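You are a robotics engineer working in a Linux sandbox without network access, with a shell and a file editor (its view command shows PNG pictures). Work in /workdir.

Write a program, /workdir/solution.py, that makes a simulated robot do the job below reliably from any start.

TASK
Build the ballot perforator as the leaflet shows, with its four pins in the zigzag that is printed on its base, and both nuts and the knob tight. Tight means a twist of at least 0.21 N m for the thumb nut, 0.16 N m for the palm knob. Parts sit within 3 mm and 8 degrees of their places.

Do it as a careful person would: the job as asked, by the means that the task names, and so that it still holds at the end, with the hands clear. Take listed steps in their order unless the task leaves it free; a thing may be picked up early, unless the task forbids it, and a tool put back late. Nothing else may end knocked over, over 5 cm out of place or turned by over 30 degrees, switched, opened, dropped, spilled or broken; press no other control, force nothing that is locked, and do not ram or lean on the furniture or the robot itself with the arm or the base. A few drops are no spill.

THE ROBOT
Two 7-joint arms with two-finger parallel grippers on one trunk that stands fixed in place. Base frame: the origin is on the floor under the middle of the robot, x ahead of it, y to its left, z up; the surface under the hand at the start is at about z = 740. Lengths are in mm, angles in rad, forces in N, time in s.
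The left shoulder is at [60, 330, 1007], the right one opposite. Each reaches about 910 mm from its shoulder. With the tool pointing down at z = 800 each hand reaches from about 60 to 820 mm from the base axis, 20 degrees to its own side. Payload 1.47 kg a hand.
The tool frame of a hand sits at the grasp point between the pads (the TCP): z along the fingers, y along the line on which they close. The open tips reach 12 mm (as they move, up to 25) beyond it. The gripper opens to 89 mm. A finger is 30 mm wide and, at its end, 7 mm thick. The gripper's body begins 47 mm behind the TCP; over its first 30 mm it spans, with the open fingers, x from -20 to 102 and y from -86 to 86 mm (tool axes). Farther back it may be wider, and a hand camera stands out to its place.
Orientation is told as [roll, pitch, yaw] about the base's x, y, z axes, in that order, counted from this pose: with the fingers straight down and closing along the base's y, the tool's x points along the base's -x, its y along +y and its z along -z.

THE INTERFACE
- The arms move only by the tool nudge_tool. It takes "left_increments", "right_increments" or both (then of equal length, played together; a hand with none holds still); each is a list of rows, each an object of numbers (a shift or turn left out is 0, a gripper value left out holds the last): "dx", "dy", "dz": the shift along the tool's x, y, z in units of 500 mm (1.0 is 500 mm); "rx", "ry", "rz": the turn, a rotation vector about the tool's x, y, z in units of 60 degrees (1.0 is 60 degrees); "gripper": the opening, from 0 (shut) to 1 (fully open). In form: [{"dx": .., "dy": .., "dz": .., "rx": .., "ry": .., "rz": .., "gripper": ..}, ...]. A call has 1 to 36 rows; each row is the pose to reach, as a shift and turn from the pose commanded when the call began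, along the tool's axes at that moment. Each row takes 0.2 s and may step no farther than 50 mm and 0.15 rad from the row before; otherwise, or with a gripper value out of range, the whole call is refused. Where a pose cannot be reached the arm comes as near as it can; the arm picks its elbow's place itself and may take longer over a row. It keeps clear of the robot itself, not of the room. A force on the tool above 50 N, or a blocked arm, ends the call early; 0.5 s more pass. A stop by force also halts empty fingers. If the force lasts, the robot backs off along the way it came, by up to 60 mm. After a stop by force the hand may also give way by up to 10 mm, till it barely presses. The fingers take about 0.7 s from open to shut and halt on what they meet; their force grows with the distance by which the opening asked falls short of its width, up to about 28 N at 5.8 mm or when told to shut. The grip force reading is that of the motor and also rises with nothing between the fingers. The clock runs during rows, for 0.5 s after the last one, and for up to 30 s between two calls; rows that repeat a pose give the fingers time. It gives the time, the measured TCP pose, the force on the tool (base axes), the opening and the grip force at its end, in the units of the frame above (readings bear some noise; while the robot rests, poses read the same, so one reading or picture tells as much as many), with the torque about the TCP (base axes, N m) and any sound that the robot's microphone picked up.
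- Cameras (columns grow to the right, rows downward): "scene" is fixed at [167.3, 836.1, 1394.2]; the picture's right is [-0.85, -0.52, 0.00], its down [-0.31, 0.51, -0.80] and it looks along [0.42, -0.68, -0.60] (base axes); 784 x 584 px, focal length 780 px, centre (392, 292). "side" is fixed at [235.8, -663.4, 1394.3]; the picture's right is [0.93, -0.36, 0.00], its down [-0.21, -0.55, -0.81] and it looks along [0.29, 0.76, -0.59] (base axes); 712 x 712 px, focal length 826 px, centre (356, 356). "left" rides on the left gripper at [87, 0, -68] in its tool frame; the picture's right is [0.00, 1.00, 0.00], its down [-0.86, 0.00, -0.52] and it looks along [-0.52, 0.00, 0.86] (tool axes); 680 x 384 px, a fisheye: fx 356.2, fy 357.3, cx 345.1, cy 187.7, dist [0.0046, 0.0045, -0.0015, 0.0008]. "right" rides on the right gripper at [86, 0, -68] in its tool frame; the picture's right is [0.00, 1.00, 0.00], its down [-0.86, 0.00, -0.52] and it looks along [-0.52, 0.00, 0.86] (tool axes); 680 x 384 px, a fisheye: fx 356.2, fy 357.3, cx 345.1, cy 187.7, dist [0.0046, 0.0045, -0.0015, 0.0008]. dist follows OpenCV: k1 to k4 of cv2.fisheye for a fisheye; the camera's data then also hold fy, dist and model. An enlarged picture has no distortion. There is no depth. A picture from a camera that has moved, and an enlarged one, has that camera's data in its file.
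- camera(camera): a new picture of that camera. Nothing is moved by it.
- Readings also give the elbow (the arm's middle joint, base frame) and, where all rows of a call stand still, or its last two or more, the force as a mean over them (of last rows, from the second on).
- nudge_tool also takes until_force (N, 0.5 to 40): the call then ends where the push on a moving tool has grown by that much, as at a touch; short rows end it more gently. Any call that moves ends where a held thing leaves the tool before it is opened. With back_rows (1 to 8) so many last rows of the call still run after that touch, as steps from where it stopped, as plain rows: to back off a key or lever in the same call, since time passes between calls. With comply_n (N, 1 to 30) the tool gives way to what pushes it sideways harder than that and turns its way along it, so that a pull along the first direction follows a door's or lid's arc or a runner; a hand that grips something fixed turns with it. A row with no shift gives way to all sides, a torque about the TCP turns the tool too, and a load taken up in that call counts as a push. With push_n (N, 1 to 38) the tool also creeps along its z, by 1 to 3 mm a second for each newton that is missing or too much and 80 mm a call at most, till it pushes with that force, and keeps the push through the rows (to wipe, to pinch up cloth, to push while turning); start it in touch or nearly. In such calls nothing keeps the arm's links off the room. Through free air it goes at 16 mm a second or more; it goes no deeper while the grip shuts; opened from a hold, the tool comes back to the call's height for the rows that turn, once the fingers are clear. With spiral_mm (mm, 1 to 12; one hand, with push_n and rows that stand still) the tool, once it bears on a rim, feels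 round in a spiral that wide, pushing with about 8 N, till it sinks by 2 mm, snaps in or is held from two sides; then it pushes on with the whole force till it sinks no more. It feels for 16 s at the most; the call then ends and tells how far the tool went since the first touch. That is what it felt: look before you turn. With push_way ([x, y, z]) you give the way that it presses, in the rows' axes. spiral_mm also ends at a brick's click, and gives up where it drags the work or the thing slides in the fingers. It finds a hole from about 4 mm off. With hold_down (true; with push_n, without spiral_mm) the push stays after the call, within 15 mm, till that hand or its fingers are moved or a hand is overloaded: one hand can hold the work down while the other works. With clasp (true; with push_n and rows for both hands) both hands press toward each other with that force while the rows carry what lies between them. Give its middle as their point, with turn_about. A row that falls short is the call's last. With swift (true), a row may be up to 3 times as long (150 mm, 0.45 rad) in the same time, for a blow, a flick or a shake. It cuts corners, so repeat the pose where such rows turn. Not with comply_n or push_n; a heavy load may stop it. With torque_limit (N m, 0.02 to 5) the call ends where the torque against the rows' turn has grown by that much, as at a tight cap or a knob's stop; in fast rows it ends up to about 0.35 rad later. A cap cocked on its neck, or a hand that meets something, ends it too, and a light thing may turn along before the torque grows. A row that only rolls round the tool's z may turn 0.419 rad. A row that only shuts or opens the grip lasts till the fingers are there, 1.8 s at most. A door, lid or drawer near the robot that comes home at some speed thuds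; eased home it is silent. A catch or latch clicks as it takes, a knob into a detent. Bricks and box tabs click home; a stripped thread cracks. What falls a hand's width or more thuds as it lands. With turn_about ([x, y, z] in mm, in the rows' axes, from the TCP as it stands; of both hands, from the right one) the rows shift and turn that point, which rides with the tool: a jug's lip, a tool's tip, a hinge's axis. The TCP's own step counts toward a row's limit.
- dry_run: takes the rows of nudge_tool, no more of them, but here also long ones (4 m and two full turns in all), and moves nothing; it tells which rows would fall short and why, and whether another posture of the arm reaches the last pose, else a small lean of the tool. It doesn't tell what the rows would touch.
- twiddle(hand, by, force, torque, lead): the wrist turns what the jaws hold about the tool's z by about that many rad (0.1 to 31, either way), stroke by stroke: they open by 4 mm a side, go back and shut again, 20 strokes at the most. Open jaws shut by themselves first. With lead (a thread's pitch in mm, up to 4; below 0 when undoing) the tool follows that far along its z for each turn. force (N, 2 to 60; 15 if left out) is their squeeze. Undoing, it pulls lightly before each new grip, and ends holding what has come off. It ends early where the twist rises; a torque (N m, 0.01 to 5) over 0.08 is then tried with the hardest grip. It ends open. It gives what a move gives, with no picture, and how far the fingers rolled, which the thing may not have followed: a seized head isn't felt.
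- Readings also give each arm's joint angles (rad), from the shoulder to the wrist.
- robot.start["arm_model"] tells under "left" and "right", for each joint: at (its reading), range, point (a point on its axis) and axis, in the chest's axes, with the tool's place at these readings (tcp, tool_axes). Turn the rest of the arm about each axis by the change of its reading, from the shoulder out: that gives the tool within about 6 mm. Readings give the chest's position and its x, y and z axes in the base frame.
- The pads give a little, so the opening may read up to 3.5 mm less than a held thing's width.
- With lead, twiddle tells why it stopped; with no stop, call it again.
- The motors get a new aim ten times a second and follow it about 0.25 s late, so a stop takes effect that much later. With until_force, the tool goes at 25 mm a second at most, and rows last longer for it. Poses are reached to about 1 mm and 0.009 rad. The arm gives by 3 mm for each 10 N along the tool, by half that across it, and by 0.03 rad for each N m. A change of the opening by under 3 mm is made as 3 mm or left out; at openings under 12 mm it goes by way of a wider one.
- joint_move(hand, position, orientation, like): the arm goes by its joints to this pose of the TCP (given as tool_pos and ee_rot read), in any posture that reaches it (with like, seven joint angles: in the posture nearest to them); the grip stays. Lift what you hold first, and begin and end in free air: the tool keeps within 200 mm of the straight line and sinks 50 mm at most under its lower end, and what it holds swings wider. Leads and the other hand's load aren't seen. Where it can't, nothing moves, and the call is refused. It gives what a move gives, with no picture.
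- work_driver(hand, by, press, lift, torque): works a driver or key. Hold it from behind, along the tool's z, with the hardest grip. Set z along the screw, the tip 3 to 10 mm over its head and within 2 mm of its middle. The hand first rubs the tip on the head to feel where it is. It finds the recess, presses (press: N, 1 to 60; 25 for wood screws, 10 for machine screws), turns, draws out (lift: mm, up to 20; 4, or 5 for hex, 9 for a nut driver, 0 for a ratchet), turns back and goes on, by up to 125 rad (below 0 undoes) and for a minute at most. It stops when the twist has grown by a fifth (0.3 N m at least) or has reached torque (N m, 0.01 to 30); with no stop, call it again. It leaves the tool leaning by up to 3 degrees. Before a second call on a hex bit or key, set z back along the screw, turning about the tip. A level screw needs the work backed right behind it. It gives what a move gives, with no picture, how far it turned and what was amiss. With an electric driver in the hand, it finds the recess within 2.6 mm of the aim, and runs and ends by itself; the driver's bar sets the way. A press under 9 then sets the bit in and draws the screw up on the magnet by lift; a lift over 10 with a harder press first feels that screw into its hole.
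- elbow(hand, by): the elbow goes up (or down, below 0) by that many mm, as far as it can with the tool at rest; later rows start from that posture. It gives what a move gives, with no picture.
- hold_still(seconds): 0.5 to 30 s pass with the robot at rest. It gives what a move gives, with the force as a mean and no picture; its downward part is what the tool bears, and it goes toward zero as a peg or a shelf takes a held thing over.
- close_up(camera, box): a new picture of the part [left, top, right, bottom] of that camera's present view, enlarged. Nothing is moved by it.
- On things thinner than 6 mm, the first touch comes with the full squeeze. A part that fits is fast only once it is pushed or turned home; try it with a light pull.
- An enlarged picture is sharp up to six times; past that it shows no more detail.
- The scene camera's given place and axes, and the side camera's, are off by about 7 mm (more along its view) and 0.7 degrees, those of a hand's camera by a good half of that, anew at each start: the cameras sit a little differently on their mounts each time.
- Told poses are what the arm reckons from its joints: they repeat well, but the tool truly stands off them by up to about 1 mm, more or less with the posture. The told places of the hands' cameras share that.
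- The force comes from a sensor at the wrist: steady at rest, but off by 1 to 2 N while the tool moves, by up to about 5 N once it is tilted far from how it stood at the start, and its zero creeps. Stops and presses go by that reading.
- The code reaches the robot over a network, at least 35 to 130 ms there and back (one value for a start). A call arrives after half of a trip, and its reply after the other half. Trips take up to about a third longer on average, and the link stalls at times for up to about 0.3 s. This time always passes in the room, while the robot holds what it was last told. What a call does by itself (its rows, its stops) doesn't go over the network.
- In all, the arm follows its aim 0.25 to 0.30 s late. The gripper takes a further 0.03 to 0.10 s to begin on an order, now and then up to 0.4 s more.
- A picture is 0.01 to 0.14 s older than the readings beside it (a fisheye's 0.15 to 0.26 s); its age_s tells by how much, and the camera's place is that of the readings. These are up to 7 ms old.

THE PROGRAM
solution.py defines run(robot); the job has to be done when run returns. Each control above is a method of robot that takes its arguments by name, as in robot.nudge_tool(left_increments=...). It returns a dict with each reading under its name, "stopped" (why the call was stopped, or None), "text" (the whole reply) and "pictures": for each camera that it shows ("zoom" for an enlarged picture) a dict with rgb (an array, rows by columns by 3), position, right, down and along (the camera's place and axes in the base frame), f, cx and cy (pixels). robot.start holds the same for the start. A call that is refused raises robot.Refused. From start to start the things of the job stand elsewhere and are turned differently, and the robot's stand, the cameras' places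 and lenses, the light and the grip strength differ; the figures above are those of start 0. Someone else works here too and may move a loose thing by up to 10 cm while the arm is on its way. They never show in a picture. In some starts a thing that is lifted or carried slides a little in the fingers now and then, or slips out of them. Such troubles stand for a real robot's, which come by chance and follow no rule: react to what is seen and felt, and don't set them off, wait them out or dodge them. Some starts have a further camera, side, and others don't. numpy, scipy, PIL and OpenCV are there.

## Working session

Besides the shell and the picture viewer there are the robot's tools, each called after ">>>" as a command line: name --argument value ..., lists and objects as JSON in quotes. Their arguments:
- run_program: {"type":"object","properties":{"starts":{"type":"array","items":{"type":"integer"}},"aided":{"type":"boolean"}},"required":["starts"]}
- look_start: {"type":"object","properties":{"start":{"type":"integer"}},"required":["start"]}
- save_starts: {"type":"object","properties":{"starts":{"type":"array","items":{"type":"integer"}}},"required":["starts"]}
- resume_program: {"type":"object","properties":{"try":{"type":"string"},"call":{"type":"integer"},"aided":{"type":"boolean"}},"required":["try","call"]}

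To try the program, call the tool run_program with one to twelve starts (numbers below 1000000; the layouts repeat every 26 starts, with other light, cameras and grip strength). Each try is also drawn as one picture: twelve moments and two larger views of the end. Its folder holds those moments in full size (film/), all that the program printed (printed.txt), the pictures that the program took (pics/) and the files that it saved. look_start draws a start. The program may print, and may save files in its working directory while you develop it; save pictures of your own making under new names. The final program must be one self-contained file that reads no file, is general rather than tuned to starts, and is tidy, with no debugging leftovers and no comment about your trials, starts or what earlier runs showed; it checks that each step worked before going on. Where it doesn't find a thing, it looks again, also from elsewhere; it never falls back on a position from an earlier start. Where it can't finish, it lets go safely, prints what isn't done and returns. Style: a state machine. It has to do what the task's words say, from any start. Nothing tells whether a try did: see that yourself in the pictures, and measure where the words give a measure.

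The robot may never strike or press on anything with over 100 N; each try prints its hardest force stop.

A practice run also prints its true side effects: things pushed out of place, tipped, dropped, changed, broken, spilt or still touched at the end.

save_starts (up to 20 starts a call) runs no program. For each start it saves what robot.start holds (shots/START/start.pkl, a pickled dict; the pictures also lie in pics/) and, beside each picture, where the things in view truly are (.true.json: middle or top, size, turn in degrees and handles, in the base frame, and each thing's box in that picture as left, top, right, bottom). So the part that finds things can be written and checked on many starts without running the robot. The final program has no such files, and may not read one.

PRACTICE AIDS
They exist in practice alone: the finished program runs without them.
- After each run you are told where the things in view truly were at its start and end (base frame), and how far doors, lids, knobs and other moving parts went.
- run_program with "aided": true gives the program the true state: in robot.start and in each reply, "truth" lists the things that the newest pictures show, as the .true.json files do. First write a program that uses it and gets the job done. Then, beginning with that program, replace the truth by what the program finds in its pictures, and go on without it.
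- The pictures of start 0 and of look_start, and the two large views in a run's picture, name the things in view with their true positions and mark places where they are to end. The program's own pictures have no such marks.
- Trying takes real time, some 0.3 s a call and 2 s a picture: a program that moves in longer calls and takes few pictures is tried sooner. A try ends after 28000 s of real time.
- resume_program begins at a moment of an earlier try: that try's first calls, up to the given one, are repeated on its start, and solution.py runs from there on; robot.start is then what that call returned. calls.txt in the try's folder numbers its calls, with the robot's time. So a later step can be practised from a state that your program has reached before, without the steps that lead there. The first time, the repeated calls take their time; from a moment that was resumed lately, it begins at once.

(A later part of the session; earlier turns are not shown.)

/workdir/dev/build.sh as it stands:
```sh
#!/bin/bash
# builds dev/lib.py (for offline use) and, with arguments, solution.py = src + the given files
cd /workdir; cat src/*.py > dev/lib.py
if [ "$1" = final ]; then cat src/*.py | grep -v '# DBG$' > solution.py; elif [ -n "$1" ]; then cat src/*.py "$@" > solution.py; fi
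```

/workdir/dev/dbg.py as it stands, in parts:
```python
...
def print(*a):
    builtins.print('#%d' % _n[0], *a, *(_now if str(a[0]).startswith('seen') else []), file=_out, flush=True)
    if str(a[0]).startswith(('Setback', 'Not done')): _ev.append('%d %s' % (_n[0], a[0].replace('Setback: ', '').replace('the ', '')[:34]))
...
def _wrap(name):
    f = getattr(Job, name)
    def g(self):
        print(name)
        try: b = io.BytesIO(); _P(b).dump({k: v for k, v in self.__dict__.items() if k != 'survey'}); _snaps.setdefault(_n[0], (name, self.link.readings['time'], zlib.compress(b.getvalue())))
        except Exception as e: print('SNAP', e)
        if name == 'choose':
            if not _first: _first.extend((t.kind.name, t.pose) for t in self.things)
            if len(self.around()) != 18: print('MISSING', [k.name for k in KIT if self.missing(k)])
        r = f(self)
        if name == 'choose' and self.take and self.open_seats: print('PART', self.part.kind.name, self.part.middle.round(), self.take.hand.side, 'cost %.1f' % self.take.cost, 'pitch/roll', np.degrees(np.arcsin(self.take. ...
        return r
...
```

```bash
cd /workdir && sed -i 's/    def g(self):/    def g(self, *a):/; s/        r = f(self)$/        r = f(self, *a)/' dev/dbg.py && dev/build.sh final && cp solution.py final_054.py && python3 -c "import solution" && diff final_047.py solution.py | grep '^>' ; awk 'length>132' solution.py | wc -l
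```

```text
> from scipy import ndimage, signal
> FLAT = np.pi / 6  # the turn from one flat of a nut to the next
>     angles = FLAT * np.arange(1, int(np.clip(room / FLAT, 0, 9)) + 1)
>     return FLAT * np.cumprod(np.isfinite(ground.crowding(spin(Z, -sense * angles, centre) @ tool, hand.opening))).sum()
> TWIST_STEP = 0.06  # the turn between two readings of the twist
> def is_tight(kind, twists):
>     """Judges readings of the twist, in multiples of the mark. A nut has to stand still while the fingers skip over two flats."""
>     if twists[-1] > 2.5:
>         return True
>     if kind is KNOB:
>         return np.sum(twists > 1.4) >= 15
>     skips = signal.find_peaks(-twists, prominence=0.7, distance=7)[0][-3:]
>     return len(skips) == 3 and np.ptp(skips) * TWIST_STEP < 2.2 * FLAT and twists.max() > 1.1
> 
> 
>     def feel_twist(self):
>         """Turns on in small steps unless the part runs free; yields after each the twists so far, in multiples of the mark."""
>         hand, centre, twists = self.hand, self.hand.held.middle, np.zeros(1)
>         for _ in np.arange(0, free_turn(hand, self.ground(self.seat), hand.aim, centre, 1) + 0.2, TWIST_STEP):
>             hand.wind(centre, TWIST_STEP, 0.021)
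>             twists = np.append(twists, (hand.torque(centre) - self.idle) / TIGHT[self.seat.kind])
>             yield twists
>             if len(twists) > 9 and twists.max() < 0.5:
>                 break
> 
>     def regrip(self, sense=1):
>         """Winds the open hand against the sense of the next turn, and takes the nut or knob again, square and centred."""
>         hand.wind(part.middle, -sense * free_turn(hand, self.ground(self.seat), tool, part.middle, -sense))
>         return self.screw if sense > 0 else self.ease
>             return self.settle if self.slack and seat not in self.slack else self.tighten
>     def settle(self):
>         """Makes sure that the second nut bears on the press plate."""
>         bears = any(np.sum(twists > 0.6) >= 3 for twists in self.feel_twist())
>         self.release_thread(0)
>         return functools.partial(self.regrip, -1 if bears else 1)
> 
>     def ease(self):
>         """Winds the second nut back a little, so that the first can bring the press plate level."""
>         hand, centre = self.hand, self.hand.held.middle
>         hand.wind(centre, -min(4 * FLAT, free_turn(hand, self.ground(self.seat), hand.aim, centre, -1)))
>         return self.check_thread
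> 
>         for twists in self.feel_twist():
>             if is_tight(kind, twists):
>                 print(f"The {kind.name} stands a twist of {twists.max() * TIGHT[kind]:.2f} N m.")
>         """Ticks off a seat. The nuts are tightened once both are on."""
0
```

>>> run_program --starts '[30028,30029,30030,30031,30032,30033,30034,30035]'

```text
start 30028: the program ran to its end; ended at 1406 s after 768 calls; force stops 0; side effects: none; picture: runs/054_start30028/film.png
truly, at the start (base frame, mm): perforator base middle [645.0, 240.0, 792.0], turned -90.0 degrees; die plate middle [630.0, 528.0, 755.0], turned -90.0 degrees; guide plate middle [830.0, 571.0, 745.0], turned -139.0 degrees; pin plate middle [433.0, 207.0, 744.0], turned -98.0 degrees; press plate middle [608.0, -12.0, 762.0], turned -86.0 degrees; marking pin middle [462.0, 328.0, 745.0], turned -27.0 degrees; marking pin middle [747.0, 129.0, 745.0], turned -118.0 degrees; marking pin middle [768.0, -87.0, 745.0], turned -178.0 degrees; marking pin middle [536.0, 342.0, 745.0], turned 5.0 degrees; buffer sleeve middle [719.0, 225.0, 750.0], turned -96.0 degrees; buffer sleeve middle [520.0, 397.0, 750.0], turned 2.0 degrees; thumb nut middle [801.0, 116.0, 747.0], turned 92.0 degrees; thumb nut middle [661.0, -196.0, 747.0], turned 136.0 degrees; palm knob middle [781.0, -159.0, 756.0], turned -172.0 degrees; plate rest middle [656.0, -23.0, 746.0], turned -84.0 degrees
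truly, at the end (base frame, mm): perforator base middle [645.0, 240.0, 792.0], turned -90.0 degrees; die plate middle [645.0, 240.0, 764.0], turned -90.0 degrees; guide plate middle [645.0, 239.0, 773.0], turned -90.0 degrees; pin plate middle [645.0, 239.0, 802.0], turned -89.0 degrees; press plate middle [645.0, 240.0, 828.0], turned -90.0 degrees; marking pin middle [631.0, 250.0, 795.0], turned -14.0 degrees; marking pin middle [632.0, 206.0, 795.0], turned 100.0 degrees; marking pin middle [659.0, 229.0, 795.0], turned 104.0 degrees; marking pin middle [659.0, 272.0, 795.0], turned 39.0 degrees; buffer sleeve middle [645.0, 178.0, 788.0], turned -96.0 degrees; buffer sleeve middle [645.0, 302.0, 788.0], turned -13.0 degrees; thumb nut middle [645.0, 302.0, 835.0], turned 153.0 degrees; thumb nut middle [645.0, 178.0, 835.0], turned 1.0 degrees; palm knob middle [645.0, 240.0, 844.0], turned 56.0 degrees
Fitted: die plate.
Fitted: guide plate.
Fitted: buffer sleeve.
Fitted: buffer sleeve.
Fitted: pin plate.
Fitted: marking pin.
Fitted: marking pin.
Fitted: marking pin.
Fitted: marking pin.
Fitted: press plate.
Fitted: thumb nut.
Fitted: thumb nut.
The thumb nut stands a twist of 0.45 N m.
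The thumb nut stands a twist of 0.41 N m.
The palm knob stands a twist of 0.71 N m.
Fitted: palm knob.
The perforator is built, with both nuts and the knob tight.

start 30029: the program ran to its end; ended at 1518 s after 826 calls; force stops 0; side effects: none; picture: runs/054_start30029/film.png
truly, at the start (base frame, mm): perforator base middle [575.0, 178.0, 792.0], turned 176.0 degrees; die plate middle [623.0, 344.0, 755.0], turned -125.0 degrees; guide plate middle [648.0, 521.0, 752.0], turned 65.0 degrees; pin plate middle [675.0, -248.0, 744.0], turned 151.0 degrees; press plate middle [553.0, -56.0, 760.0], turned -13.0 degrees; marking pin middle [544.0, 79.0, 745.0], turned -10.0 degrees; marking pin middle [421.0, 175.0, 745.0], turned -146.0 degrees; marking pin middle [634.0, 49.0, 745.0], turned 86.0 degrees; marking pin middle [742.0, 354.0, 745.0], turned -104.0 degrees; buffer sleeve middle [596.0, 92.0, 750.0], turned 170.0 degrees; buffer sleeve middle [790.0, 286.0, 750.0], turned -177.0 degrees; thumb nut middle [798.0, -149.0, 747.0], turned -177.0 degrees; thumb nut middle [741.0, 305.0, 747.0], turned -98.0 degrees; palm knob middle [762.0, -90.0, 756.0], turned -137.0 degrees; plate rest middle [595.0, -95.0, 746.0], turned -90.0 degrees; plate rest middle [586.0, 378.0, 746.0], turned -62.0 degrees
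truly, at the end (base frame, mm): perforator base middle [575.0, 178.0, 792.0], turned 176.0 degrees; die plate middle [575.0, 178.0, 764.0], turned 177.0 degrees; guide plate middle [576.0, 178.0, 773.0], turned -4.0 degrees; pin plate middle [576.0, 177.0, 802.0], turned 176.0 degrees; press plate middle [575.0, 178.0, 828.0], turned -4.0 degrees; marking pin middle [588.0, 191.0, 795.0], turned 5.0 degrees; marking pin middle [564.0, 164.0, 795.0], turned -169.0 degrees; marking pin middle [543.0, 194.0, 795.0], turned -4.0 degrees; marking pin middle [608.0, 161.0, 795.0], turned 153.0 degrees; buffer sleeve middle [637.0, 174.0, 788.0], turned -178.0 degrees; buffer sleeve middle [514.0, 182.0, 788.0], turned -136.0 degrees; thumb nut middle [513.0, 182.0, 834.0], turned -69.0 degrees; thumb nut middle [637.0, 174.0, 835.0], turned 21.0 degrees; palm knob middle [575.0, 178.0, 844.0], turned 144.0 degrees
Setback: the die plate has slipped.
Fitted: die plate.
Setback: the guide plate does not go in.
Fitted: guide plate.
Fitted: buffer sleeve.
Fitted: buffer sleeve.
Fitted: pin plate.
Fitted: marking pin.
Fitted: marking pin.
Fitted: marking pin.
Fitted: marking pin.
Fitted: press plate.
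Fitted: thumb nut.
Fitted: thumb nut.
The thumb nut stands a twist of 0.42 N m.
The thumb nut stands a twist of 0.36 N m.
The palm knob stands a twist of 0.41 N m.
Fitted: palm knob.
The perforator is built, with both nuts and the knob tight.

start 30030: the program ran to its end; ended at 1613 s after 883 calls; force stops 0; side effects: none; picture: runs/054_start30030/film.png
truly, at the start (base frame, mm): perforator base middle [625.0, 168.0, 792.0], turned -88.0 degrees; die plate middle [465.0, 421.0, 753.0], turned 75.0 degrees; guide plate middle [689.0, 344.0, 751.0], turned 170.0 degrees; pin plate middle [459.0, -66.0, 744.0], turned -91.0 degrees; press plate middle [668.0, -157.0, 762.0], turned 83.0 degrees; marking pin middle [524.0, 60.0, 745.0], turned -33.0 degrees; marking pin middle [488.0, 134.0, 745.0], turned -59.0 degrees; marking pin middle [444.0, 215.0, 745.0], turned -90.0 degrees; marking pin middle [638.0, -291.0, 745.0], turned -136.0 degrees; buffer sleeve middle [503.0, 186.0, 750.0], turned -67.0 degrees; buffer sleeve middle [725.0, 503.0, 750.0], turned 179.0 degrees; thumb nut middle [750.0, 15.0, 747.0], turned 88.0 degrees; thumb nut middle [716.0, -38.0, 747.0], turned 148.0 degrees; palm knob middle [782.0, -123.0, 756.0], turned -147.0 degrees; plate rest middle [551.0, 401.0, 746.0], turned -97.0 degrees; pin block middle [730.0, 140.0, 755.0], turned -90.0 degrees
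truly, at the end (base frame, mm): perforator base middle [624.0, 168.0, 792.0], turned -88.0 degrees; die plate middle [624.0, 168.0, 764.0], turned 92.0 degrees; guide plate middle [625.0, 168.0, 773.0], turned 92.0 degrees; pin plate middle [625.0, 168.0, 802.0], turned -88.0 degrees; press plate middle [625.0, 168.0, 828.0], turned 92.0 degrees; marking pin middle [612.0, 134.0, 795.0], turned 60.0 degrees; marking pin middle [637.0, 201.0, 795.0], turned 80.0 degrees; marking pin middle [610.0, 178.0, 795.0], turned 95.0 degrees; marking pin middle [639.0, 157.0, 795.0], turned 88.0 degrees; buffer sleeve middle [622.0, 230.0, 788.0], turned -80.0 degrees; buffer sleeve middle [627.0, 106.0, 788.0], turned 136.0 degrees; thumb nut middle [622.0, 230.0, 835.0], turned -112.0 degrees; thumb nut middle [627.0, 106.0, 834.0], turned -90.0 degrees; palm knob middle [625.0, 168.0, 844.0], turned 126.0 degrees; plate rest middle [551.0, 401.0, 746.0], turned -98.0 degrees
Fitted: die plate.
Fitted: guide plate.
Fitted: buffer sleeve.
Fitted: buffer sleeve.
Fitted: pin plate.
Fitted: marking pin.
Fitted: marking pin.
Fitted: marking pin.
Fitted: marking pin.
Fitted: press plate.
Fitted: thumb nut.
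Fitted: thumb nut.
The thumb nut stands a twist of 0.41 N m.
The thumb nut stands a twist of 0.41 N m.
The palm knob stands a twist of 0.50 N m.
Fitted: palm knob.
The perforator is built, with both nuts and the knob tight.

start 30031: the program ran to its end; ended at 1552 s after 868 calls; force stops 0; side effects: none; picture: runs/054_start30031/film.png
truly, at the start (base frame, mm): perforator base middle [513.0, 117.0, 792.0], turned 131.0 degrees; die plate middle [418.0, 411.0, 744.0], turned 0.0 degrees; guide plate middle [662.0, 325.0, 754.0], turned 68.0 degrees; pin plate middle [373.0, -50.0, 744.0], turned -13.0 degrees; press plate middle [728.0, -115.0, 750.0], turned -79.0 degrees; marking pin middle [786.0, 374.0, 745.0], turned -161.0 degrees; marking pin middle [565.0, 262.0, 745.0], turned 0.0 degrees; marking pin middle [783.0, 228.0, 745.0], turned -91.0 degrees; marking pin middle [869.0, -110.0, 745.0], turned -110.0 degrees; buffer sleeve middle [657.0, 89.0, 750.0], turned 127.0 degrees; buffer sleeve middle [728.0, 511.0, 750.0], turned 112.0 degrees; thumb nut middle [776.0, -39.0, 747.0], turned -170.0 degrees; thumb nut middle [668.0, -286.0, 747.0], turned -152.0 degrees; palm knob middle [607.0, -209.0, 756.0], turned 132.0 degrees; plate rest middle [595.0, -95.0, 746.0], turned -90.0 degrees; plate rest middle [595.0, 375.0, 746.0], turned -90.0 degrees
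truly, at the end (base frame, mm): perforator base middle [513.0, 117.0, 792.0], turned 130.0 degrees; die plate middle [514.0, 116.0, 764.0], turned -50.0 degrees; guide plate middle [513.0, 117.0, 773.0], turned -50.0 degrees; pin plate middle [514.0, 117.0, 802.0], turned -50.0 degrees; press plate middle [513.0, 117.0, 828.0], turned -50.0 degrees; marking pin middle [496.0, 116.0, 795.0], turned 159.0 degrees; marking pin middle [503.0, 151.0, 795.0], turned -58.0 degrees; marking pin middle [524.0, 83.0, 795.0], turned -48.0 degrees; marking pin middle [531.0, 118.0, 795.0], turned 44.0 degrees; buffer sleeve middle [554.0, 69.0, 788.0], turned 107.0 degrees; buffer sleeve middle [474.0, 164.0, 788.0], turned 76.0 degrees; thumb nut middle [473.0, 164.0, 835.0], turned 88.0 degrees; thumb nut middle [554.0, 69.0, 834.0], turned 146.0 degrees; palm knob middle [513.0, 117.0, 844.0], turned -8.0 degrees
Fitted: die plate.
Fitted: guide plate.
Fitted: buffer sleeve.
Fitted: buffer sleeve.
Fitted: pin plate.
Fitted: marking pin.
Fitted: marking pin.
Fitted: marking pin.
Fitted: marking pin.
Fitted: press plate.
Fitted: thumb nut.
Fitted: thumb nut.
The thumb nut stands a twist of 0.40 N m.
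The thumb nut stands a twist of 0.33 N m.
The palm knob stands a twist of 0.55 N m.
Fitted: palm knob.
The perforator is built, with both nuts and the knob tight.

start 30032: the program ran to its end; ended at 1968 s after 1146 calls; force stops 0; side effects: none; picture: runs/054_start30032/film.png
truly, at the start (base frame, mm): perforator base middle [645.0, 140.0, 792.0], turned -90.0 degrees; die plate middle [536.0, 399.0, 750.0], turned -106.0 degrees; guide plate middle [674.0, 402.0, 757.0], turned -90.0 degrees; pin plate middle [509.0, -62.0, 756.0], turned -105.0 degrees; press plate middle [612.0, -80.0, 762.0], turned -87.0 degrees; marking pin middle [440.0, 167.0, 745.0], turned 27.0 degrees; marking pin middle [545.0, 221.0, 745.0], turned 118.0 degrees; marking pin middle [725.0, 286.0, 745.0], turned 166.0 degrees; marking pin middle [791.0, 300.0, 745.0], turned 88.0 degrees; buffer sleeve middle [609.0, 266.0, 750.0], turned -50.0 degrees; buffer sleeve middle [818.0, 455.0, 750.0], turned -18.0 degrees; thumb nut middle [657.0, -241.0, 747.0], turned -172.0 degrees; thumb nut middle [749.0, -305.0, 747.0], turned -117.0 degrees; palm knob middle [687.0, -153.0, 756.0], turned 67.0 degrees; plate rest middle [567.0, -82.0, 746.0], turned -87.0 degrees; plate rest middle [629.0, 402.0, 746.0], turned -90.0 degrees
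truly, at the end (base frame, mm): 
Fitted: die plate.
Fitted: guide plate.
Fitted: buffer sleeve.
Setback: the buffer sleeve is not where it was.
Fitted: buffer sleeve.
Fitted: pin plate.
Fitted: marking pin.
Fitted: marking pin.
Fitted: marking pin.
Fitted: marking pin.
Fitted: press plate.
Setback: the thumb nut has slipped.
Fitted: thumb nut.
Setback: the thumb nut has slipped.
Setback: the right arm falls short of a pose.
Setback: the right arm falls short of a pose.
Setback: the right arm falls short of a pose.
Setback: the right arm falls short of a pose.
Setback: the right arm falls short of a pose.
Setback: the right arm falls short of a pose.
Setback: the right arm falls short of a pose.
Setback: the right arm falls short of a pose.
Setback: the right arm falls short of a pose.
Setback: the right arm falls short of a pose.
Setback: the right arm falls short of a pose.
Not done: thumb nut not tightened, thumb nut not fitted, palm knob not fitted.

start 30033: the program ran to its end; ended at 1716 s after 921 calls; force stops 0; side effects: none; picture: runs/054_start30033/film.png
truly, at the start (base frame, mm): perforator base middle [603.0, 166.0, 792.0], turned -88.0 degrees; die plate middle [484.0, 334.0, 744.0], turned 87.0 degrees; guide plate middle [640.0, 375.0, 757.0], turned -90.0 degrees; pin plate middle [445.0, -72.0, 751.0], turned -153.0 degrees; press plate middle [596.0, -36.0, 761.0], turned 82.0 degrees; marking pin middle [705.0, -12.0, 745.0], turned 13.0 degrees; marking pin middle [429.0, 75.0, 745.0], turned 104.0 degrees; marking pin middle [510.0, 226.0, 745.0], turned -108.0 degrees; marking pin middle [830.0, -66.0, 745.0], turned 54.0 degrees; buffer sleeve middle [612.0, 482.0, 750.0], turned -133.0 degrees; buffer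 sleeve middle [737.0, 329.0, 750.0], turned -50.0 degrees; thumb nut middle [722.0, -113.0, 747.0], turned -126.0 degrees; thumb nut middle [838.0, -167.0, 747.0], turned -153.0 degrees; palm knob middle [532.0, -242.0, 756.0], turned 47.0 degrees; plate rest middle [595.0, 375.0, 746.0], turned -90.0 degrees; pin block middle [730.0, 140.0, 755.0], turned -90.0 degrees
truly, at the end (base frame, mm): perforator base middle [603.0, 166.0, 792.0], turned -88.0 degrees; die plate middle [603.0, 166.0, 764.0], turned 92.0 degrees; guide plate middle [603.0, 165.0, 773.0], turned -88.0 degrees; pin plate middle [603.0, 165.0, 802.0], turned -88.0 degrees; press plate middle [603.0, 165.0, 828.0], turned 92.0 degrees; marking pin middle [618.0, 155.0, 795.0], turned 77.0 degrees; marking pin middle [589.0, 176.0, 795.0], turned 92.0 degrees; marking pin middle [591.0, 132.0, 795.0], turned 76.0 degrees; marking pin middle [616.0, 198.0, 795.0], turned -142.0 degrees; buffer sleeve middle [601.0, 227.0, 788.0], turned -162.0 degrees; buffer sleeve middle [606.0, 103.0, 788.0], turned -62.0 degrees; thumb nut middle [605.0, 104.0, 835.0], turned 7.0 degrees; thumb nut middle [601.0, 228.0, 835.0], turned 142.0 degrees; palm knob middle [603.0, 165.0, 844.0], turned -56.0 degrees
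Fitted: die plate.
Fitted: guide plate.
Fitted: buffer sleeve.
Fitted: buffer sleeve.
Setback: the pin plate is not where it was.
Fitted: pin plate.
Fitted: marking pin.
Fitted: marking pin.
Fitted: marking pin.
Fitted: marking pin.
Fitted: press plate.
Fitted: thumb nut.
Fitted: thumb nut.
The thumb nut stands a twist of 0.35 N m.
The thumb nut stands a twist of 0.40 N m.
The palm knob stands a twist of 0.49 N m.
Fitted: palm knob.
The perforator is built, with both nuts and the knob tight.

start 30034: the program ran to its end; ended at 1339 s after 724 calls; force stops 0; side effects: none; picture: runs/054_start30034/film.png
truly, at the start (base frame, mm): perforator base middle [436.0, 173.0, 792.0], turned 178.0 degrees; die plate middle [593.0, 524.0, 754.0], turned -120.0 degrees; guide plate middle [811.0, 548.0, 745.0], turned 150.0 degrees; pin plate middle [494.0, -104.0, 744.0], turned 92.0 degrees; press plate middle [670.0, 61.0, 760.0], turned -45.0 degrees; marking pin middle [665.0, 381.0, 745.0], turned 139.0 degrees; marking pin middle [400.0, 342.0, 745.0], turned 143.0 degrees; marking pin middle [562.0, 341.0, 745.0], turned 179.0 degrees; marking pin middle [602.0, 345.0, 745.0], turned -171.0 degrees; buffer sleeve middle [743.0, 362.0, 750.0], turned -114.0 degrees; buffer sleeve middle [725.0, 427.0, 750.0], turned 98.0 degrees; thumb nut middle [777.0, 20.0, 747.0], turned -161.0 degrees; thumb nut middle [743.0, -165.0, 747.0], turned -94.0 degrees; palm knob middle [802.0, -45.0, 756.0], turned -96.0 degrees; plate rest middle [625.0, 3.0, 746.0], turned -62.0 degrees
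truly, at the end (base frame, mm): perforator base middle [436.0, 173.0, 792.0], turned 178.0 degrees; die plate middle [436.0, 174.0, 764.0], turned 178.0 degrees; guide plate middle [436.0, 174.0, 773.0], turned -1.0 degrees; pin plate middle [437.0, 174.0, 802.0], turned 179.0 degrees; press plate middle [436.0, 174.0, 828.0], turned -2.0 degrees; marking pin middle [404.0, 189.0, 795.0], turned -12.0 degrees; marking pin middle [448.0, 187.0, 795.0], turned -10.0 degrees; marking pin middle [469.0, 159.0, 795.0], turned 178.0 degrees; marking pin middle [425.0, 160.0, 795.0], turned 178.0 degrees; buffer sleeve middle [375.0, 175.0, 788.0], turned -101.0 degrees; buffer sleeve middle [499.0, 172.0, 788.0], turned 67.0 degrees; thumb nut middle [498.0, 172.0, 835.0], turned -67.0 degrees; thumb nut middle [374.0, 175.0, 835.0], turned 54.0 degrees; palm knob middle [436.0, 174.0, 844.0], turned 97.0 degrees
Fitted: die plate.
Fitted: guide plate.
Fitted: buffer sleeve.
Fitted: buffer sleeve.
Fitted: pin plate.
Fitted: marking pin.
Fitted: marking pin.
Fitted: marking pin.
Fitted: marking pin.
Fitted: press plate.
Fitted: thumb nut.
Fitted: thumb nut.
The thumb nut stands a twist of 0.41 N m.
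The thumb nut stands a twist of 0.34 N m.
The palm knob stands a twist of 0.53 N m.
Fitted: palm knob.
The perforator is built, with both nuts and the knob tight.

start 30035: the program ran to its end; ended at 1417 s after 766 calls; force stops 0; side effects: none; picture: runs/054_start30035/film.png
truly, at the start (base frame, mm): perforator base middle [549.0, 261.0, 792.0], turned 170.0 degrees; die plate middle [524.0, 476.0, 756.0], turned -94.0 degrees; guide plate middle [631.0, 473.0, 757.0], turned 97.0 degrees; pin plate middle [470.0, 6.0, 752.0], turned 45.0 degrees; press plate middle [704.0, -134.0, 758.0], turned 134.0 degrees; marking pin middle [797.0, 38.0, 745.0], turned 83.0 degrees; marking pin middle [400.0, 238.0, 745.0], turned 100.0 degrees; marking pin middle [718.0, -13.0, 745.0], turned -37.0 degrees; marking pin middle [602.0, -179.0, 745.0], turned 169.0 degrees; buffer sleeve middle [337.0, 327.0, 750.0], turned -82.0 degrees; buffer sleeve middle [782.0, 235.0, 750.0], turned 113.0 degrees; thumb nut middle [440.0, 160.0, 747.0], turned 66.0 degrees; thumb nut middle [796.0, -12.0, 747.0], turned 19.0 degrees; palm knob middle [667.0, 103.0, 756.0], turned -96.0 degrees; plate rest middle [583.0, -40.0, 746.0], turned -88.0 degrees; plate rest middle [569.0, 473.0, 746.0], turned -94.0 degrees
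truly, at the end (base frame, mm): perforator base middle [549.0, 261.0, 792.0], turned 170.0 degrees; die plate middle [549.0, 261.0, 764.0], turned 170.0 degrees; guide plate middle [548.0, 261.0, 773.0], turned -10.0 degrees; pin plate middle [548.0, 262.0, 802.0], turned 170.0 degrees; press plate middle [549.0, 260.0, 828.0], turned 170.0 degrees; marking pin middle [561.0, 273.0, 795.0], turned -3.0 degrees; marking pin middle [518.0, 281.0, 795.0], turned -25.0 degrees; marking pin middle [578.0, 242.0, 795.0], turned -175.0 degrees; marking pin middle [535.0, 249.0, 795.0], turned -175.0 degrees; buffer sleeve middle [487.0, 271.0, 788.0], turned -152.0 degrees; buffer sleeve middle [610.0, 251.0, 788.0], turned 103.0 degrees; thumb nut middle [610.0, 250.0, 835.0], turned -140.0 degrees; thumb nut middle [487.0, 272.0, 835.0], turned 179.0 degrees; palm knob middle [549.0, 260.0, 844.0], turned 59.0 degrees; plate rest middle [569.0, 473.0, 746.0], turned -94.0 degrees
Fitted: die plate.
Fitted: guide plate.
Fitted: buffer sleeve.
Fitted: buffer sleeve.
Fitted: pin plate.
Fitted: marking pin.
Fitted: marking pin.
Fitted: marking pin.
Fitted: marking pin.
Fitted: press plate.
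Fitted: thumb nut.
Fitted: thumb nut.
The thumb nut stands a twist of 0.32 N m.
The thumb nut stands a twist of 0.32 N m.
The palm knob stands a twist of 0.51 N m.
Fitted: palm knob.
The perforator is built, with both nuts and the knob tight.
```

View /workdir/runs/054_start30032/film.png

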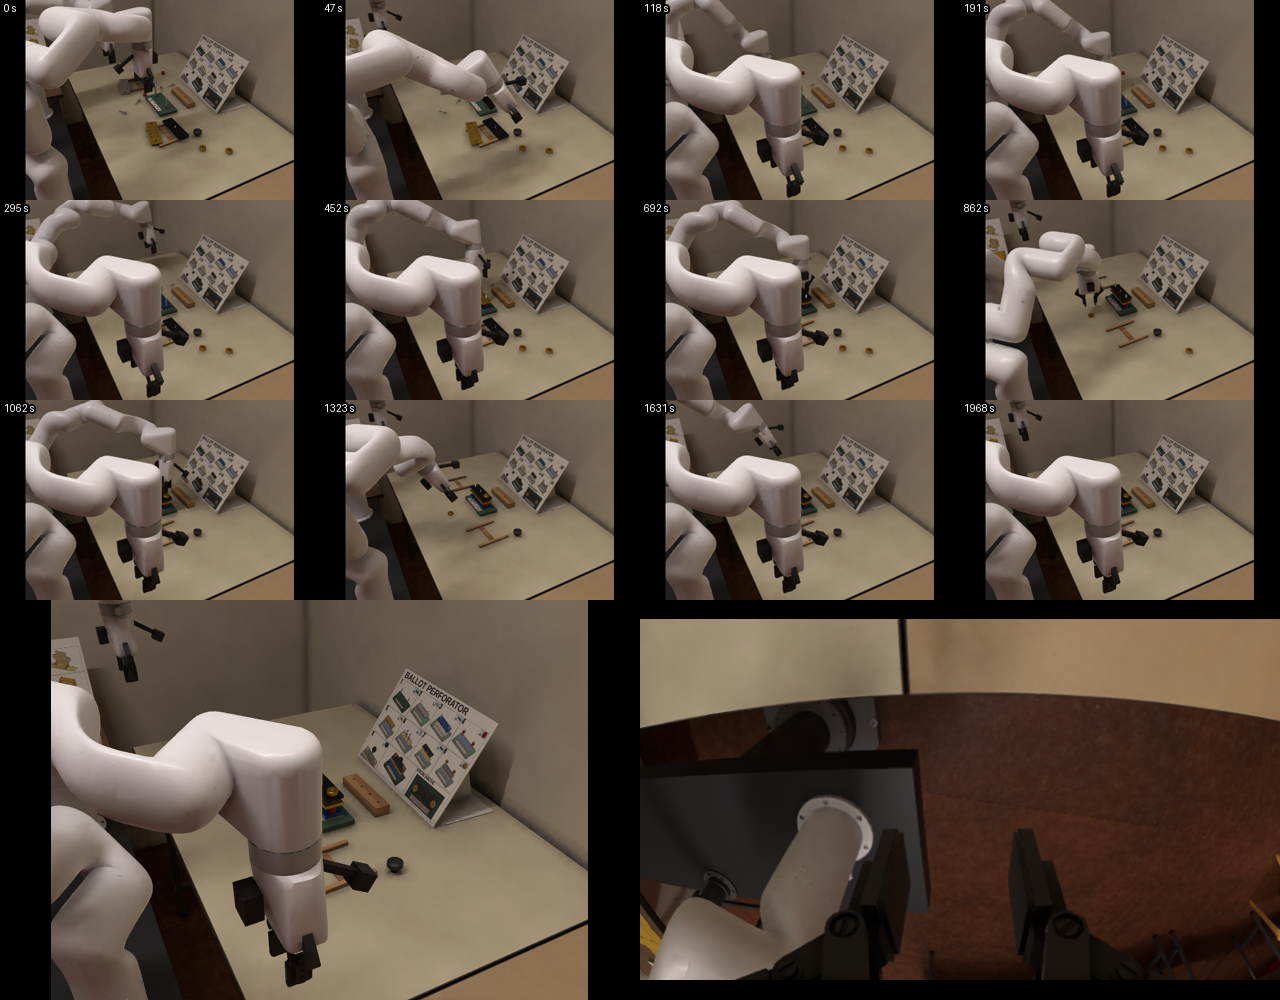

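```bash
cd /workdir; grep -n "falls short" -B26 -A6 solution.py | sed -n 1,120p; python3 - <<'E'
import json,os
d='/workdir/runs/054_start30032/'
L=[l.split() for l in open(d+'calls.txt')]
L=[(int(l[0]),float(l[1]),l[3]) for l in L if l[0].isdigit()]
out=[]
for (n0,t0,_),(n,t,k) in zip(L,L[1:]):
    if 560<=n<760:
        f=d+'pics/%03d_zoom.json'%n
        out.append((f'[{n}]' if n%10==0 else '')+({'close_up':'c','joint_move':'J'}.get(k) or f'{t-t0:.1f}')+('(%d,%d,%d)'%tuple(json.load(open(f))['position']) if os.path.exists(f) else ''))
print(' '.join(out))
E
```

```text
1099-
1100-    def grip(self, opening):
1101-        if opening == 0 or abs(opening - self.opening) > 2:
1102-            self.play([{"gripper": float(min(opening / self.OPEN, 1.0))}])
1103-
1104-    def slide(self, target, pace=35.0, rest=0, **options):
1105-        """Moves straight toward a pose, by so many mm a row, and rests for some rows; tells whether it was stopped."""
1106-        start, step = self.aim, inv(self.aim) @ target
1107-        whole = np.r_[place(step), rotvec(step)]
1108-        count = int(min(max(norm(whole[:3]) / pace, norm(whole[3:]) / 0.13), 35 - rest)) + 1
1109-        stopped = self.glide(whole, count, rest, **options)
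1110-        self.aim = target
1111-        if stopped:
1112-            got = place(inv(start) @ self.pose) @ whole[:3] / (whole[:3] @ whole[:3] + 1e-9)
1113-            self.aim = start @ twist(np.clip(got, 0, 1) * whole) if "line" in stopped else self.pose
1114-        self.check_load()
1115-        return bool(stopped)
1116-
1117-    def move(self, target, pace=35.0, rest=0):
1118-        """Moves straight to a pose through free air."""
1119-        for tolerance in (3, 6):
1120-            if self.slide(target, pace, rest):
1121-                raise Setback(f"the {self.side} arm was stopped on its way")
1122-            if norm(place(self.pose) - place(target)) < tolerance:
1123-                return
1124-            self.aim = self.pose
1125:        raise Setback(f"the {self.side} arm falls short of a pose")
1126-
1127-    def wind(self, centre, angle, pace=0.145, rest=0, **options):
1128-        """Turns the hand clockwise, seen from above, about the upright through a point; tells whether it was stopped."""
1129-        local = inv(self.aim)
1130-        stopped = self.glide(np.r_[0, 0, 0, -angle * local[:3, 2]], int(abs(angle) / pace) + 1, rest,
1131-                             turn_about=carry(local, centre).tolist(), **options)
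[560]6.4 1.4 c(485,212,896) 6.4 c 0.9 1.0 6.4 1.5(824,-261,888) c [570]6.4 c 0.9 1.1 6.6(823,-261,867) 1.4 c 6.5 c 0.9 [580]1.3 6.4 1.0 c 6.6 c 1.7 1.1 6.4(388,-46,888) 1.0 [590]c 6.4 c 0.9 1.1 6.4(388,-46,869) 1.0 c 6.5 c(596,150,968) [600]1.1 1.0(596,150,953) 4.2 1.0 1.0 2.5 0.8 J 1.4(572,28,926) c [610]2.0(638,165,925) 2.2 1.4 1.0 1.2 c 2.2(573,29,927) J 1.2(639,163,927) 2.8 [620]2.2 1.0 1.0 1.4(573,28,927) J J(639,163,926) 1.1 J J 1.8 [630]c(572,29,926) 1.1 J(639,163,925) 1.0 c 1.3 J 1.0 c(574,28,925) 15.5 [640]1.8(639,163,925) c 2.8 2.2 1.4 1.0(573,29,924) 1.2 c(638,164,924) 2.4 1.6 [650]1.0 J J(573,27,924) J 1.2(638,162,924) c 2.4 c 2.4 c [660]2.6 c 1.7 c J J(575,12,807) c 2.6 c J [670]J c(550,36,800) 1.7 c J J J J 1.4 c [680]J J c J c 2.8 c(562,83,904) J c 1.6 [690]c(489,-11,903) J J 1.0 c(482,172,904) 1.9 J 1.7 c(428,225,847) 1.2 [700]J 1.1 c 13.9 J(430,203,831) 1.2 J J 1.2 0.8 [710]1.3 J J(435,501,1089) c 2.4(604,501,1087) c J(775,502,1089) c 2.6(765,302,1088) c [720]2.5(605,303,1087) c J J(434,301,1088) c J(435,103,1088) J c 1.7(605,102,1088) c [730]2.4(755,102,1088) c J J J 1.2 c J(436,-303,1079) J c [740]J(606,-303,1080) c 2.2(786,-302,1079) c J(777,-93,1079) c 1.6(607,-92,1079) c 4.2(437,-93,1079) J [750]J 1.2 0.8(571,135,905) 1.2 J J c(490,43,905) 1.6 c J
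```

```bash
cd /workdir && python3 - <<'E'
import json,os,glob
d='/workdir/runs/054_start30032/'
L=[l.split() for l in open(d+'calls.txt')]
L=[(int(l[0]),float(l[1]),l[3]) for l in L if l[0].isdigit()]
Z=sorted(int(os.path.basename(f)[:-10]) for f in glob.glob(d+'pics/*_zoom.json')); C=[n for n,t,k in L if k=='close_up']; print(len(Z),len(C)); M=dict(zip(C,Z))
out=[]
for (n0,t0,_),(n,t,k) in zip(L,L[1:]):
    if 636<=n<815:
        out.append((f'[{n}@{t:.0f}]' if n%10==0 else '')+({'close_up':'c','joint_move':'J'}.get(k) or f'{t-t0:.1f}')+(str(M[n])+'(%d,%d,%d)'%tuple(json.load(open(d+'pics/%03d_zoom.json'%M[n]))['position']) if n in M and not (712<n<749 or 760<n<790) else ''))
print(' '.join(out))
E
awk '/    def travel/{f=1} f{print; n++} n>62{exit}' solution.py; awk '/    def go\(/{f=1} f{print; n++} n>8{exit}' solution.py;  awk '/    def approach/{f=1} f{print; n++} n>48{exit}' solution.py; awk '/    def walk_round/{f=1} f{print; n++} n>34{exit}' solution.py
```

```text
325 325
J 1.0 c694(482,172,904) 15.5 [640@1133]1.8 c698(428,225,847) 2.8 2.2 1.4 1.0 1.2 c704(430,203,831) 2.4 1.6 [650@1148]1.0 J J J 1.2 c712(435,501,1089) 2.4 c714(604,501,1087) 2.4 c716(775,502,1089) [660@1165]2.6 c718(765,302,1088) 1.7 c720(605,303,1087) J J c723(434,301,1088) 2.6 c725(435,103,1088) J [670@1183]J c728(605,102,1088) 1.7 c730(755,102,1088) J J J J 1.4 c737(436,-303,1079) [680@1199]J J c740(606,-303,1080) J c742(786,-302,1079) 2.8 c744(777,-93,1079) J c746(607,-92,1079) 1.6 [690@1212]c748(437,-93,1079) J J 1.0 c752(571,135,905) 1.9 J 1.7 c756(490,43,905) 1.2 [700@1235]J 1.1 c760(495,232,905) 13.9 J 1.2 J J 1.2 0.8 [710@1265]1.3 J J c 2.4 c J c 2.6 c [720@1282]2.5 c J J c J J c 1.7 c [730@1297]2.4 c J J J 1.2 c J J c [740@1315]J c 2.2 c J c 1.6 c 4.2 J [750@1331]J 1.2 0.8 1.2 J J c816(398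,530,1088) 1.6 c818(568,530,1089) J [760@1345]c820(738,530,1088) 2.6 c 2.4 c J J c 2.6 c [770@1362]J J c 1.6 c J J J J 1.2 [780@1378]c J J c 2.0 c 2.1 c 2.4 c [790@1394]1.6 c852(399,-64,1079) 3.9 J 2.0 0.8 1.2 J J J [800@1412]c861(462,517,1088) 1.8 c863(632,518,1088) J c865(800,518,1088) 2.5 c867(792,318,1088) 1.6 c869(632,318,1087) J [810@1427]J c872(461,318,1087) J J c875(461,118,1088)
    def travel(self, ground, target, joints=None):
        """Brings the hand to a pose in free air: straight if that is short and free, else up, across and down."""
        postures, costs = self.arm.postures(target[None], *((self.joints, 0.02) if joints is None else (joints, 0.5)))
        if np.isinf(costs[0]):
            raise Setback(f"the {self.side} arm cannot reach a pose")
        way = between(self.pose, target)
        if not (np.abs(postures[0] - self.joints).max() < 0.7 and self.clear(ground, way, 5).all()):
            posture = self.aloft(ground, target, postures[0])[1]
            self.go_on(self.aloft(ground, self.aim, self.joints)[0])
            self.swing(ground, posture)
        self.go_on(target)

    def go_on(self, target):
        if not near(self.aim, target, 1, 0.01):
            self.move(target)

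    def park(self, ground):
        if norm(place(self.pose) - place(self.parked)) > 20:
            self.travel(ground, self.parked)

    def look(self, thing=None, border=8.0):
        """An enlarged picture of a thing with a border of so many mm, or of the middle of the camera's view."""
        box = [148, 0, 532, 384]
        if thing:
            local = carry(inv(self.pose @ self.camera.mount) @ thing.pose, thing.kind.hull)
            pixels = ((self.lens["cx"], self.lens["cy"])
                      + self.lens["f"] * angle_between(local, Z)[:, None] * unit(local[:, :2])).clip(0, (680, 384))
            half = np.clip(np.ptp(pixels, axis=0).max() / 2 + border * self.lens["f"] / norm(local).min(), 48, 192)
            middle = ((pixels.min(0) + pixels.max(0)) / 2).clip(half, (680 - half, 384 - half))
            box = np.rint([*(middle - half), *(middle + half)]).astype(int).tolist()
        time.sleep(0.5)  # a picture is older than its readings, so the arm has to be at rest for a while
        picture = self.link.call("close_up", camera=self.side, box=box)["pictures"]["zoom"]
        opening = self.span if self.load else self.opening
        return View(picture, self.camera, camera_pose(picture) @ inv(self.camera.told), opening)

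    def facing(self, point, bearing, lean, distance):
        """Tool poses from which the camera has a point in the middle of its view."""
        rotation = turn(Z, bearing) @ turn(Y, lean) @ DOWN
        return pose(point - rotation @ carry(self.camera.mount, distance * Z), rotation)


# ---------------------------------------------------------------------------------------------- planning

STANDOFF = 55.0  # how far before a grip the hand takes its last look
RELEASE = 9.0  # by how much the fingers open to let go


@dataclass
class Reach:
    """A hand's pose for taking or leaving a thing."""
    hand: Hand
    tool: np.ndarray
    joints: np.ndarray
    cost: float
    index: int  # of the candidate that it was chosen from
    opening: float = 0.0


@dataclass
class Goal:
    """Poses at which a load may be let go, what each costs, and from how far above it is brought there."""
    poses: np.ndarray
    costs: np.ndarray
    def go(self, reach, tool=None, opening=None):
        self.use(reach.hand)
        if opening is not None:
            self.hand.grip(opening)
        self.hand.travel(self.ground(), reach.tool if tool is None else tool, reach.joints)

    def sweep(self):
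        """Takes pictures of the whole table, from a little elsewhere at each attempt."""
        shift = 35 * min(self.attempts, 1) * turn(Z, 2.4 * self.attempts) @ X
    def approach(self):
        part, expected = self.part, self.part.pose
        self.go(self.take, backed(self.take.tool, STANDOFF), part.kind.width + 12)
        view, others = self.hand.look(part, 15), self.around(part)
        rolls = spin(X, rad([0, -7, 7] if part.kind in PLATES else [0]))
        fits = [measure(Thing(part.kind, where), [view], others, 3) for where in part.pose @ rolls]
        part.pose, quality = best_of(part.kind, fits, [view], others)
        if quality < (FAINT if part.kind is PIN else SURE):  # steel mirrors the table
            self.things.remove(part)
            raise Setback(f"the {part.kind.name} is not where it was")
        take, _ = self.plan(part, [self.hand])
        if take and near(self.take.tool, take.tool, 25, 0.3):
            self.take = take
        elif near(expected, part.pose, 2, 0.06):
            self.take.tool = part.pose @ inv(expected) @ self.take.tool
        else:
            self.take = take
            self.attempts += 0.25
            return self.approach if take else self.choose
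        return self.pick

    def pick(self):
        hand, part, tool = self.hand, self.part, self.take.tool
        hand.grip(self.take.opening)
        hand.move(backed(tool, 40))
        if hand.slide(backed(tool, 4), 5, until_force=6):
            hand.move(backed(tool, STANDOFF))
            self.things.remove(part)
            raise Setback(f"something is in the way to the {part.kind.name}")
        hand.slide(tool, 1, until_force=4)
        self.things.remove(part)
        if not hand.seize(part):
            self.blanks.append(part.middle)
            hand.move(backed(tool, STANDOFF))
            raise Setback(f"the grip has missed the {part.kind.name}")
        self.gripped_at, self.pressed = self.attempts, False
        if self.seat and hand.slide(raised(hand.aim, self.seat.lead_in - self.height(part)), 3, until_force=10):
            raise Setback(f"the {part.kind.name} does not come out")
        hand.move(raised(hand.aim, 35), 12)
        return self.inspect

    def inspect(self):
        """Sees how the part is held, and decides where it goes; after two setbacks with one grip, to the table."""
        quality, self.seat = self.feel_load(), None
        hand, goals = self.hand, self.goals(self.hand.held)
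        if quality < FAINT or self.attempts >= self.gripped_at + 2:
            goals = goals[1:]
        ways = [(way, goal) for goal in goals if (way := way_to_leave(hand, self.ground(), hand.load, goal))]
        if not ways:
    def walk_round(self, hands, thing, sides, border):
        """Pictures of a thing, all with one camera, from several sides: bearing, lean and distance."""
        views = []
        for bearing, lean, distance in sides:
            self.go(viewpoint([self.hand] if views else hands, self.ground(), thing, distance, bearing, lean), opening=Hand.OPEN)
            views.append(self.hand.look(thing, border))
        return views

    def examine(self, part):
        """Looks closely at where a part may lie in any attitude, and takes note of it if it does."""
        sides = [(bearing, 0.0, 160 + 0.6 * part.kind.size) for bearing in (3.1, 1.6, 4.7)]
        spot = part.middle
        part.pose, quality = orient(part, self.walk_round(self.hands, part, sides, 30), self.around())
        if quality > max(SURE + 0.05 - 0.03 * max(self.attempts - 3, 0), FAINT):
            self.things.append(part)
        else:
            self.blanks.append(spot)

    def candidates(self, kind, lifts, count):
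        """The likeliest places of a kind of part at some heights. A place counts less each time that nothing was there."""
        scores = {Thing(kind, where): score for lift in lifts
                  for where, score in likely_places(kind, self.views, self.around(), 16, TABLE + lift)}
        chosen = []
        for part in sorted(scores, key=lambda part: -scores[part] * 0.6 ** sum(norm(part.middle - b) < 30 for b in self.blanks)):
            if all(norm((part.middle - other.middle)[:2]) > 0.3 * kind.size for other in chosen):
                chosen.append(part)
        return chosen[:count]

    def perches(self, kind):
        """The places on the uppermost plate at which a small part would stay lying."""
        top = max(solid.hull[:, 2].max() for solid in assembly(self.filled).solids if isinstance(solid, Box))
        return [Thing(kind, self.base.pose @ pose((x, 0, top)) @ kind.lying(spin(Y, kind.tilt))) for x in (-26, 26) if kind.round]

    def goals(self, part):
        """Where a part may go: to its seat, or to the table for a better grip; one that is upside down, first on its side."""
```

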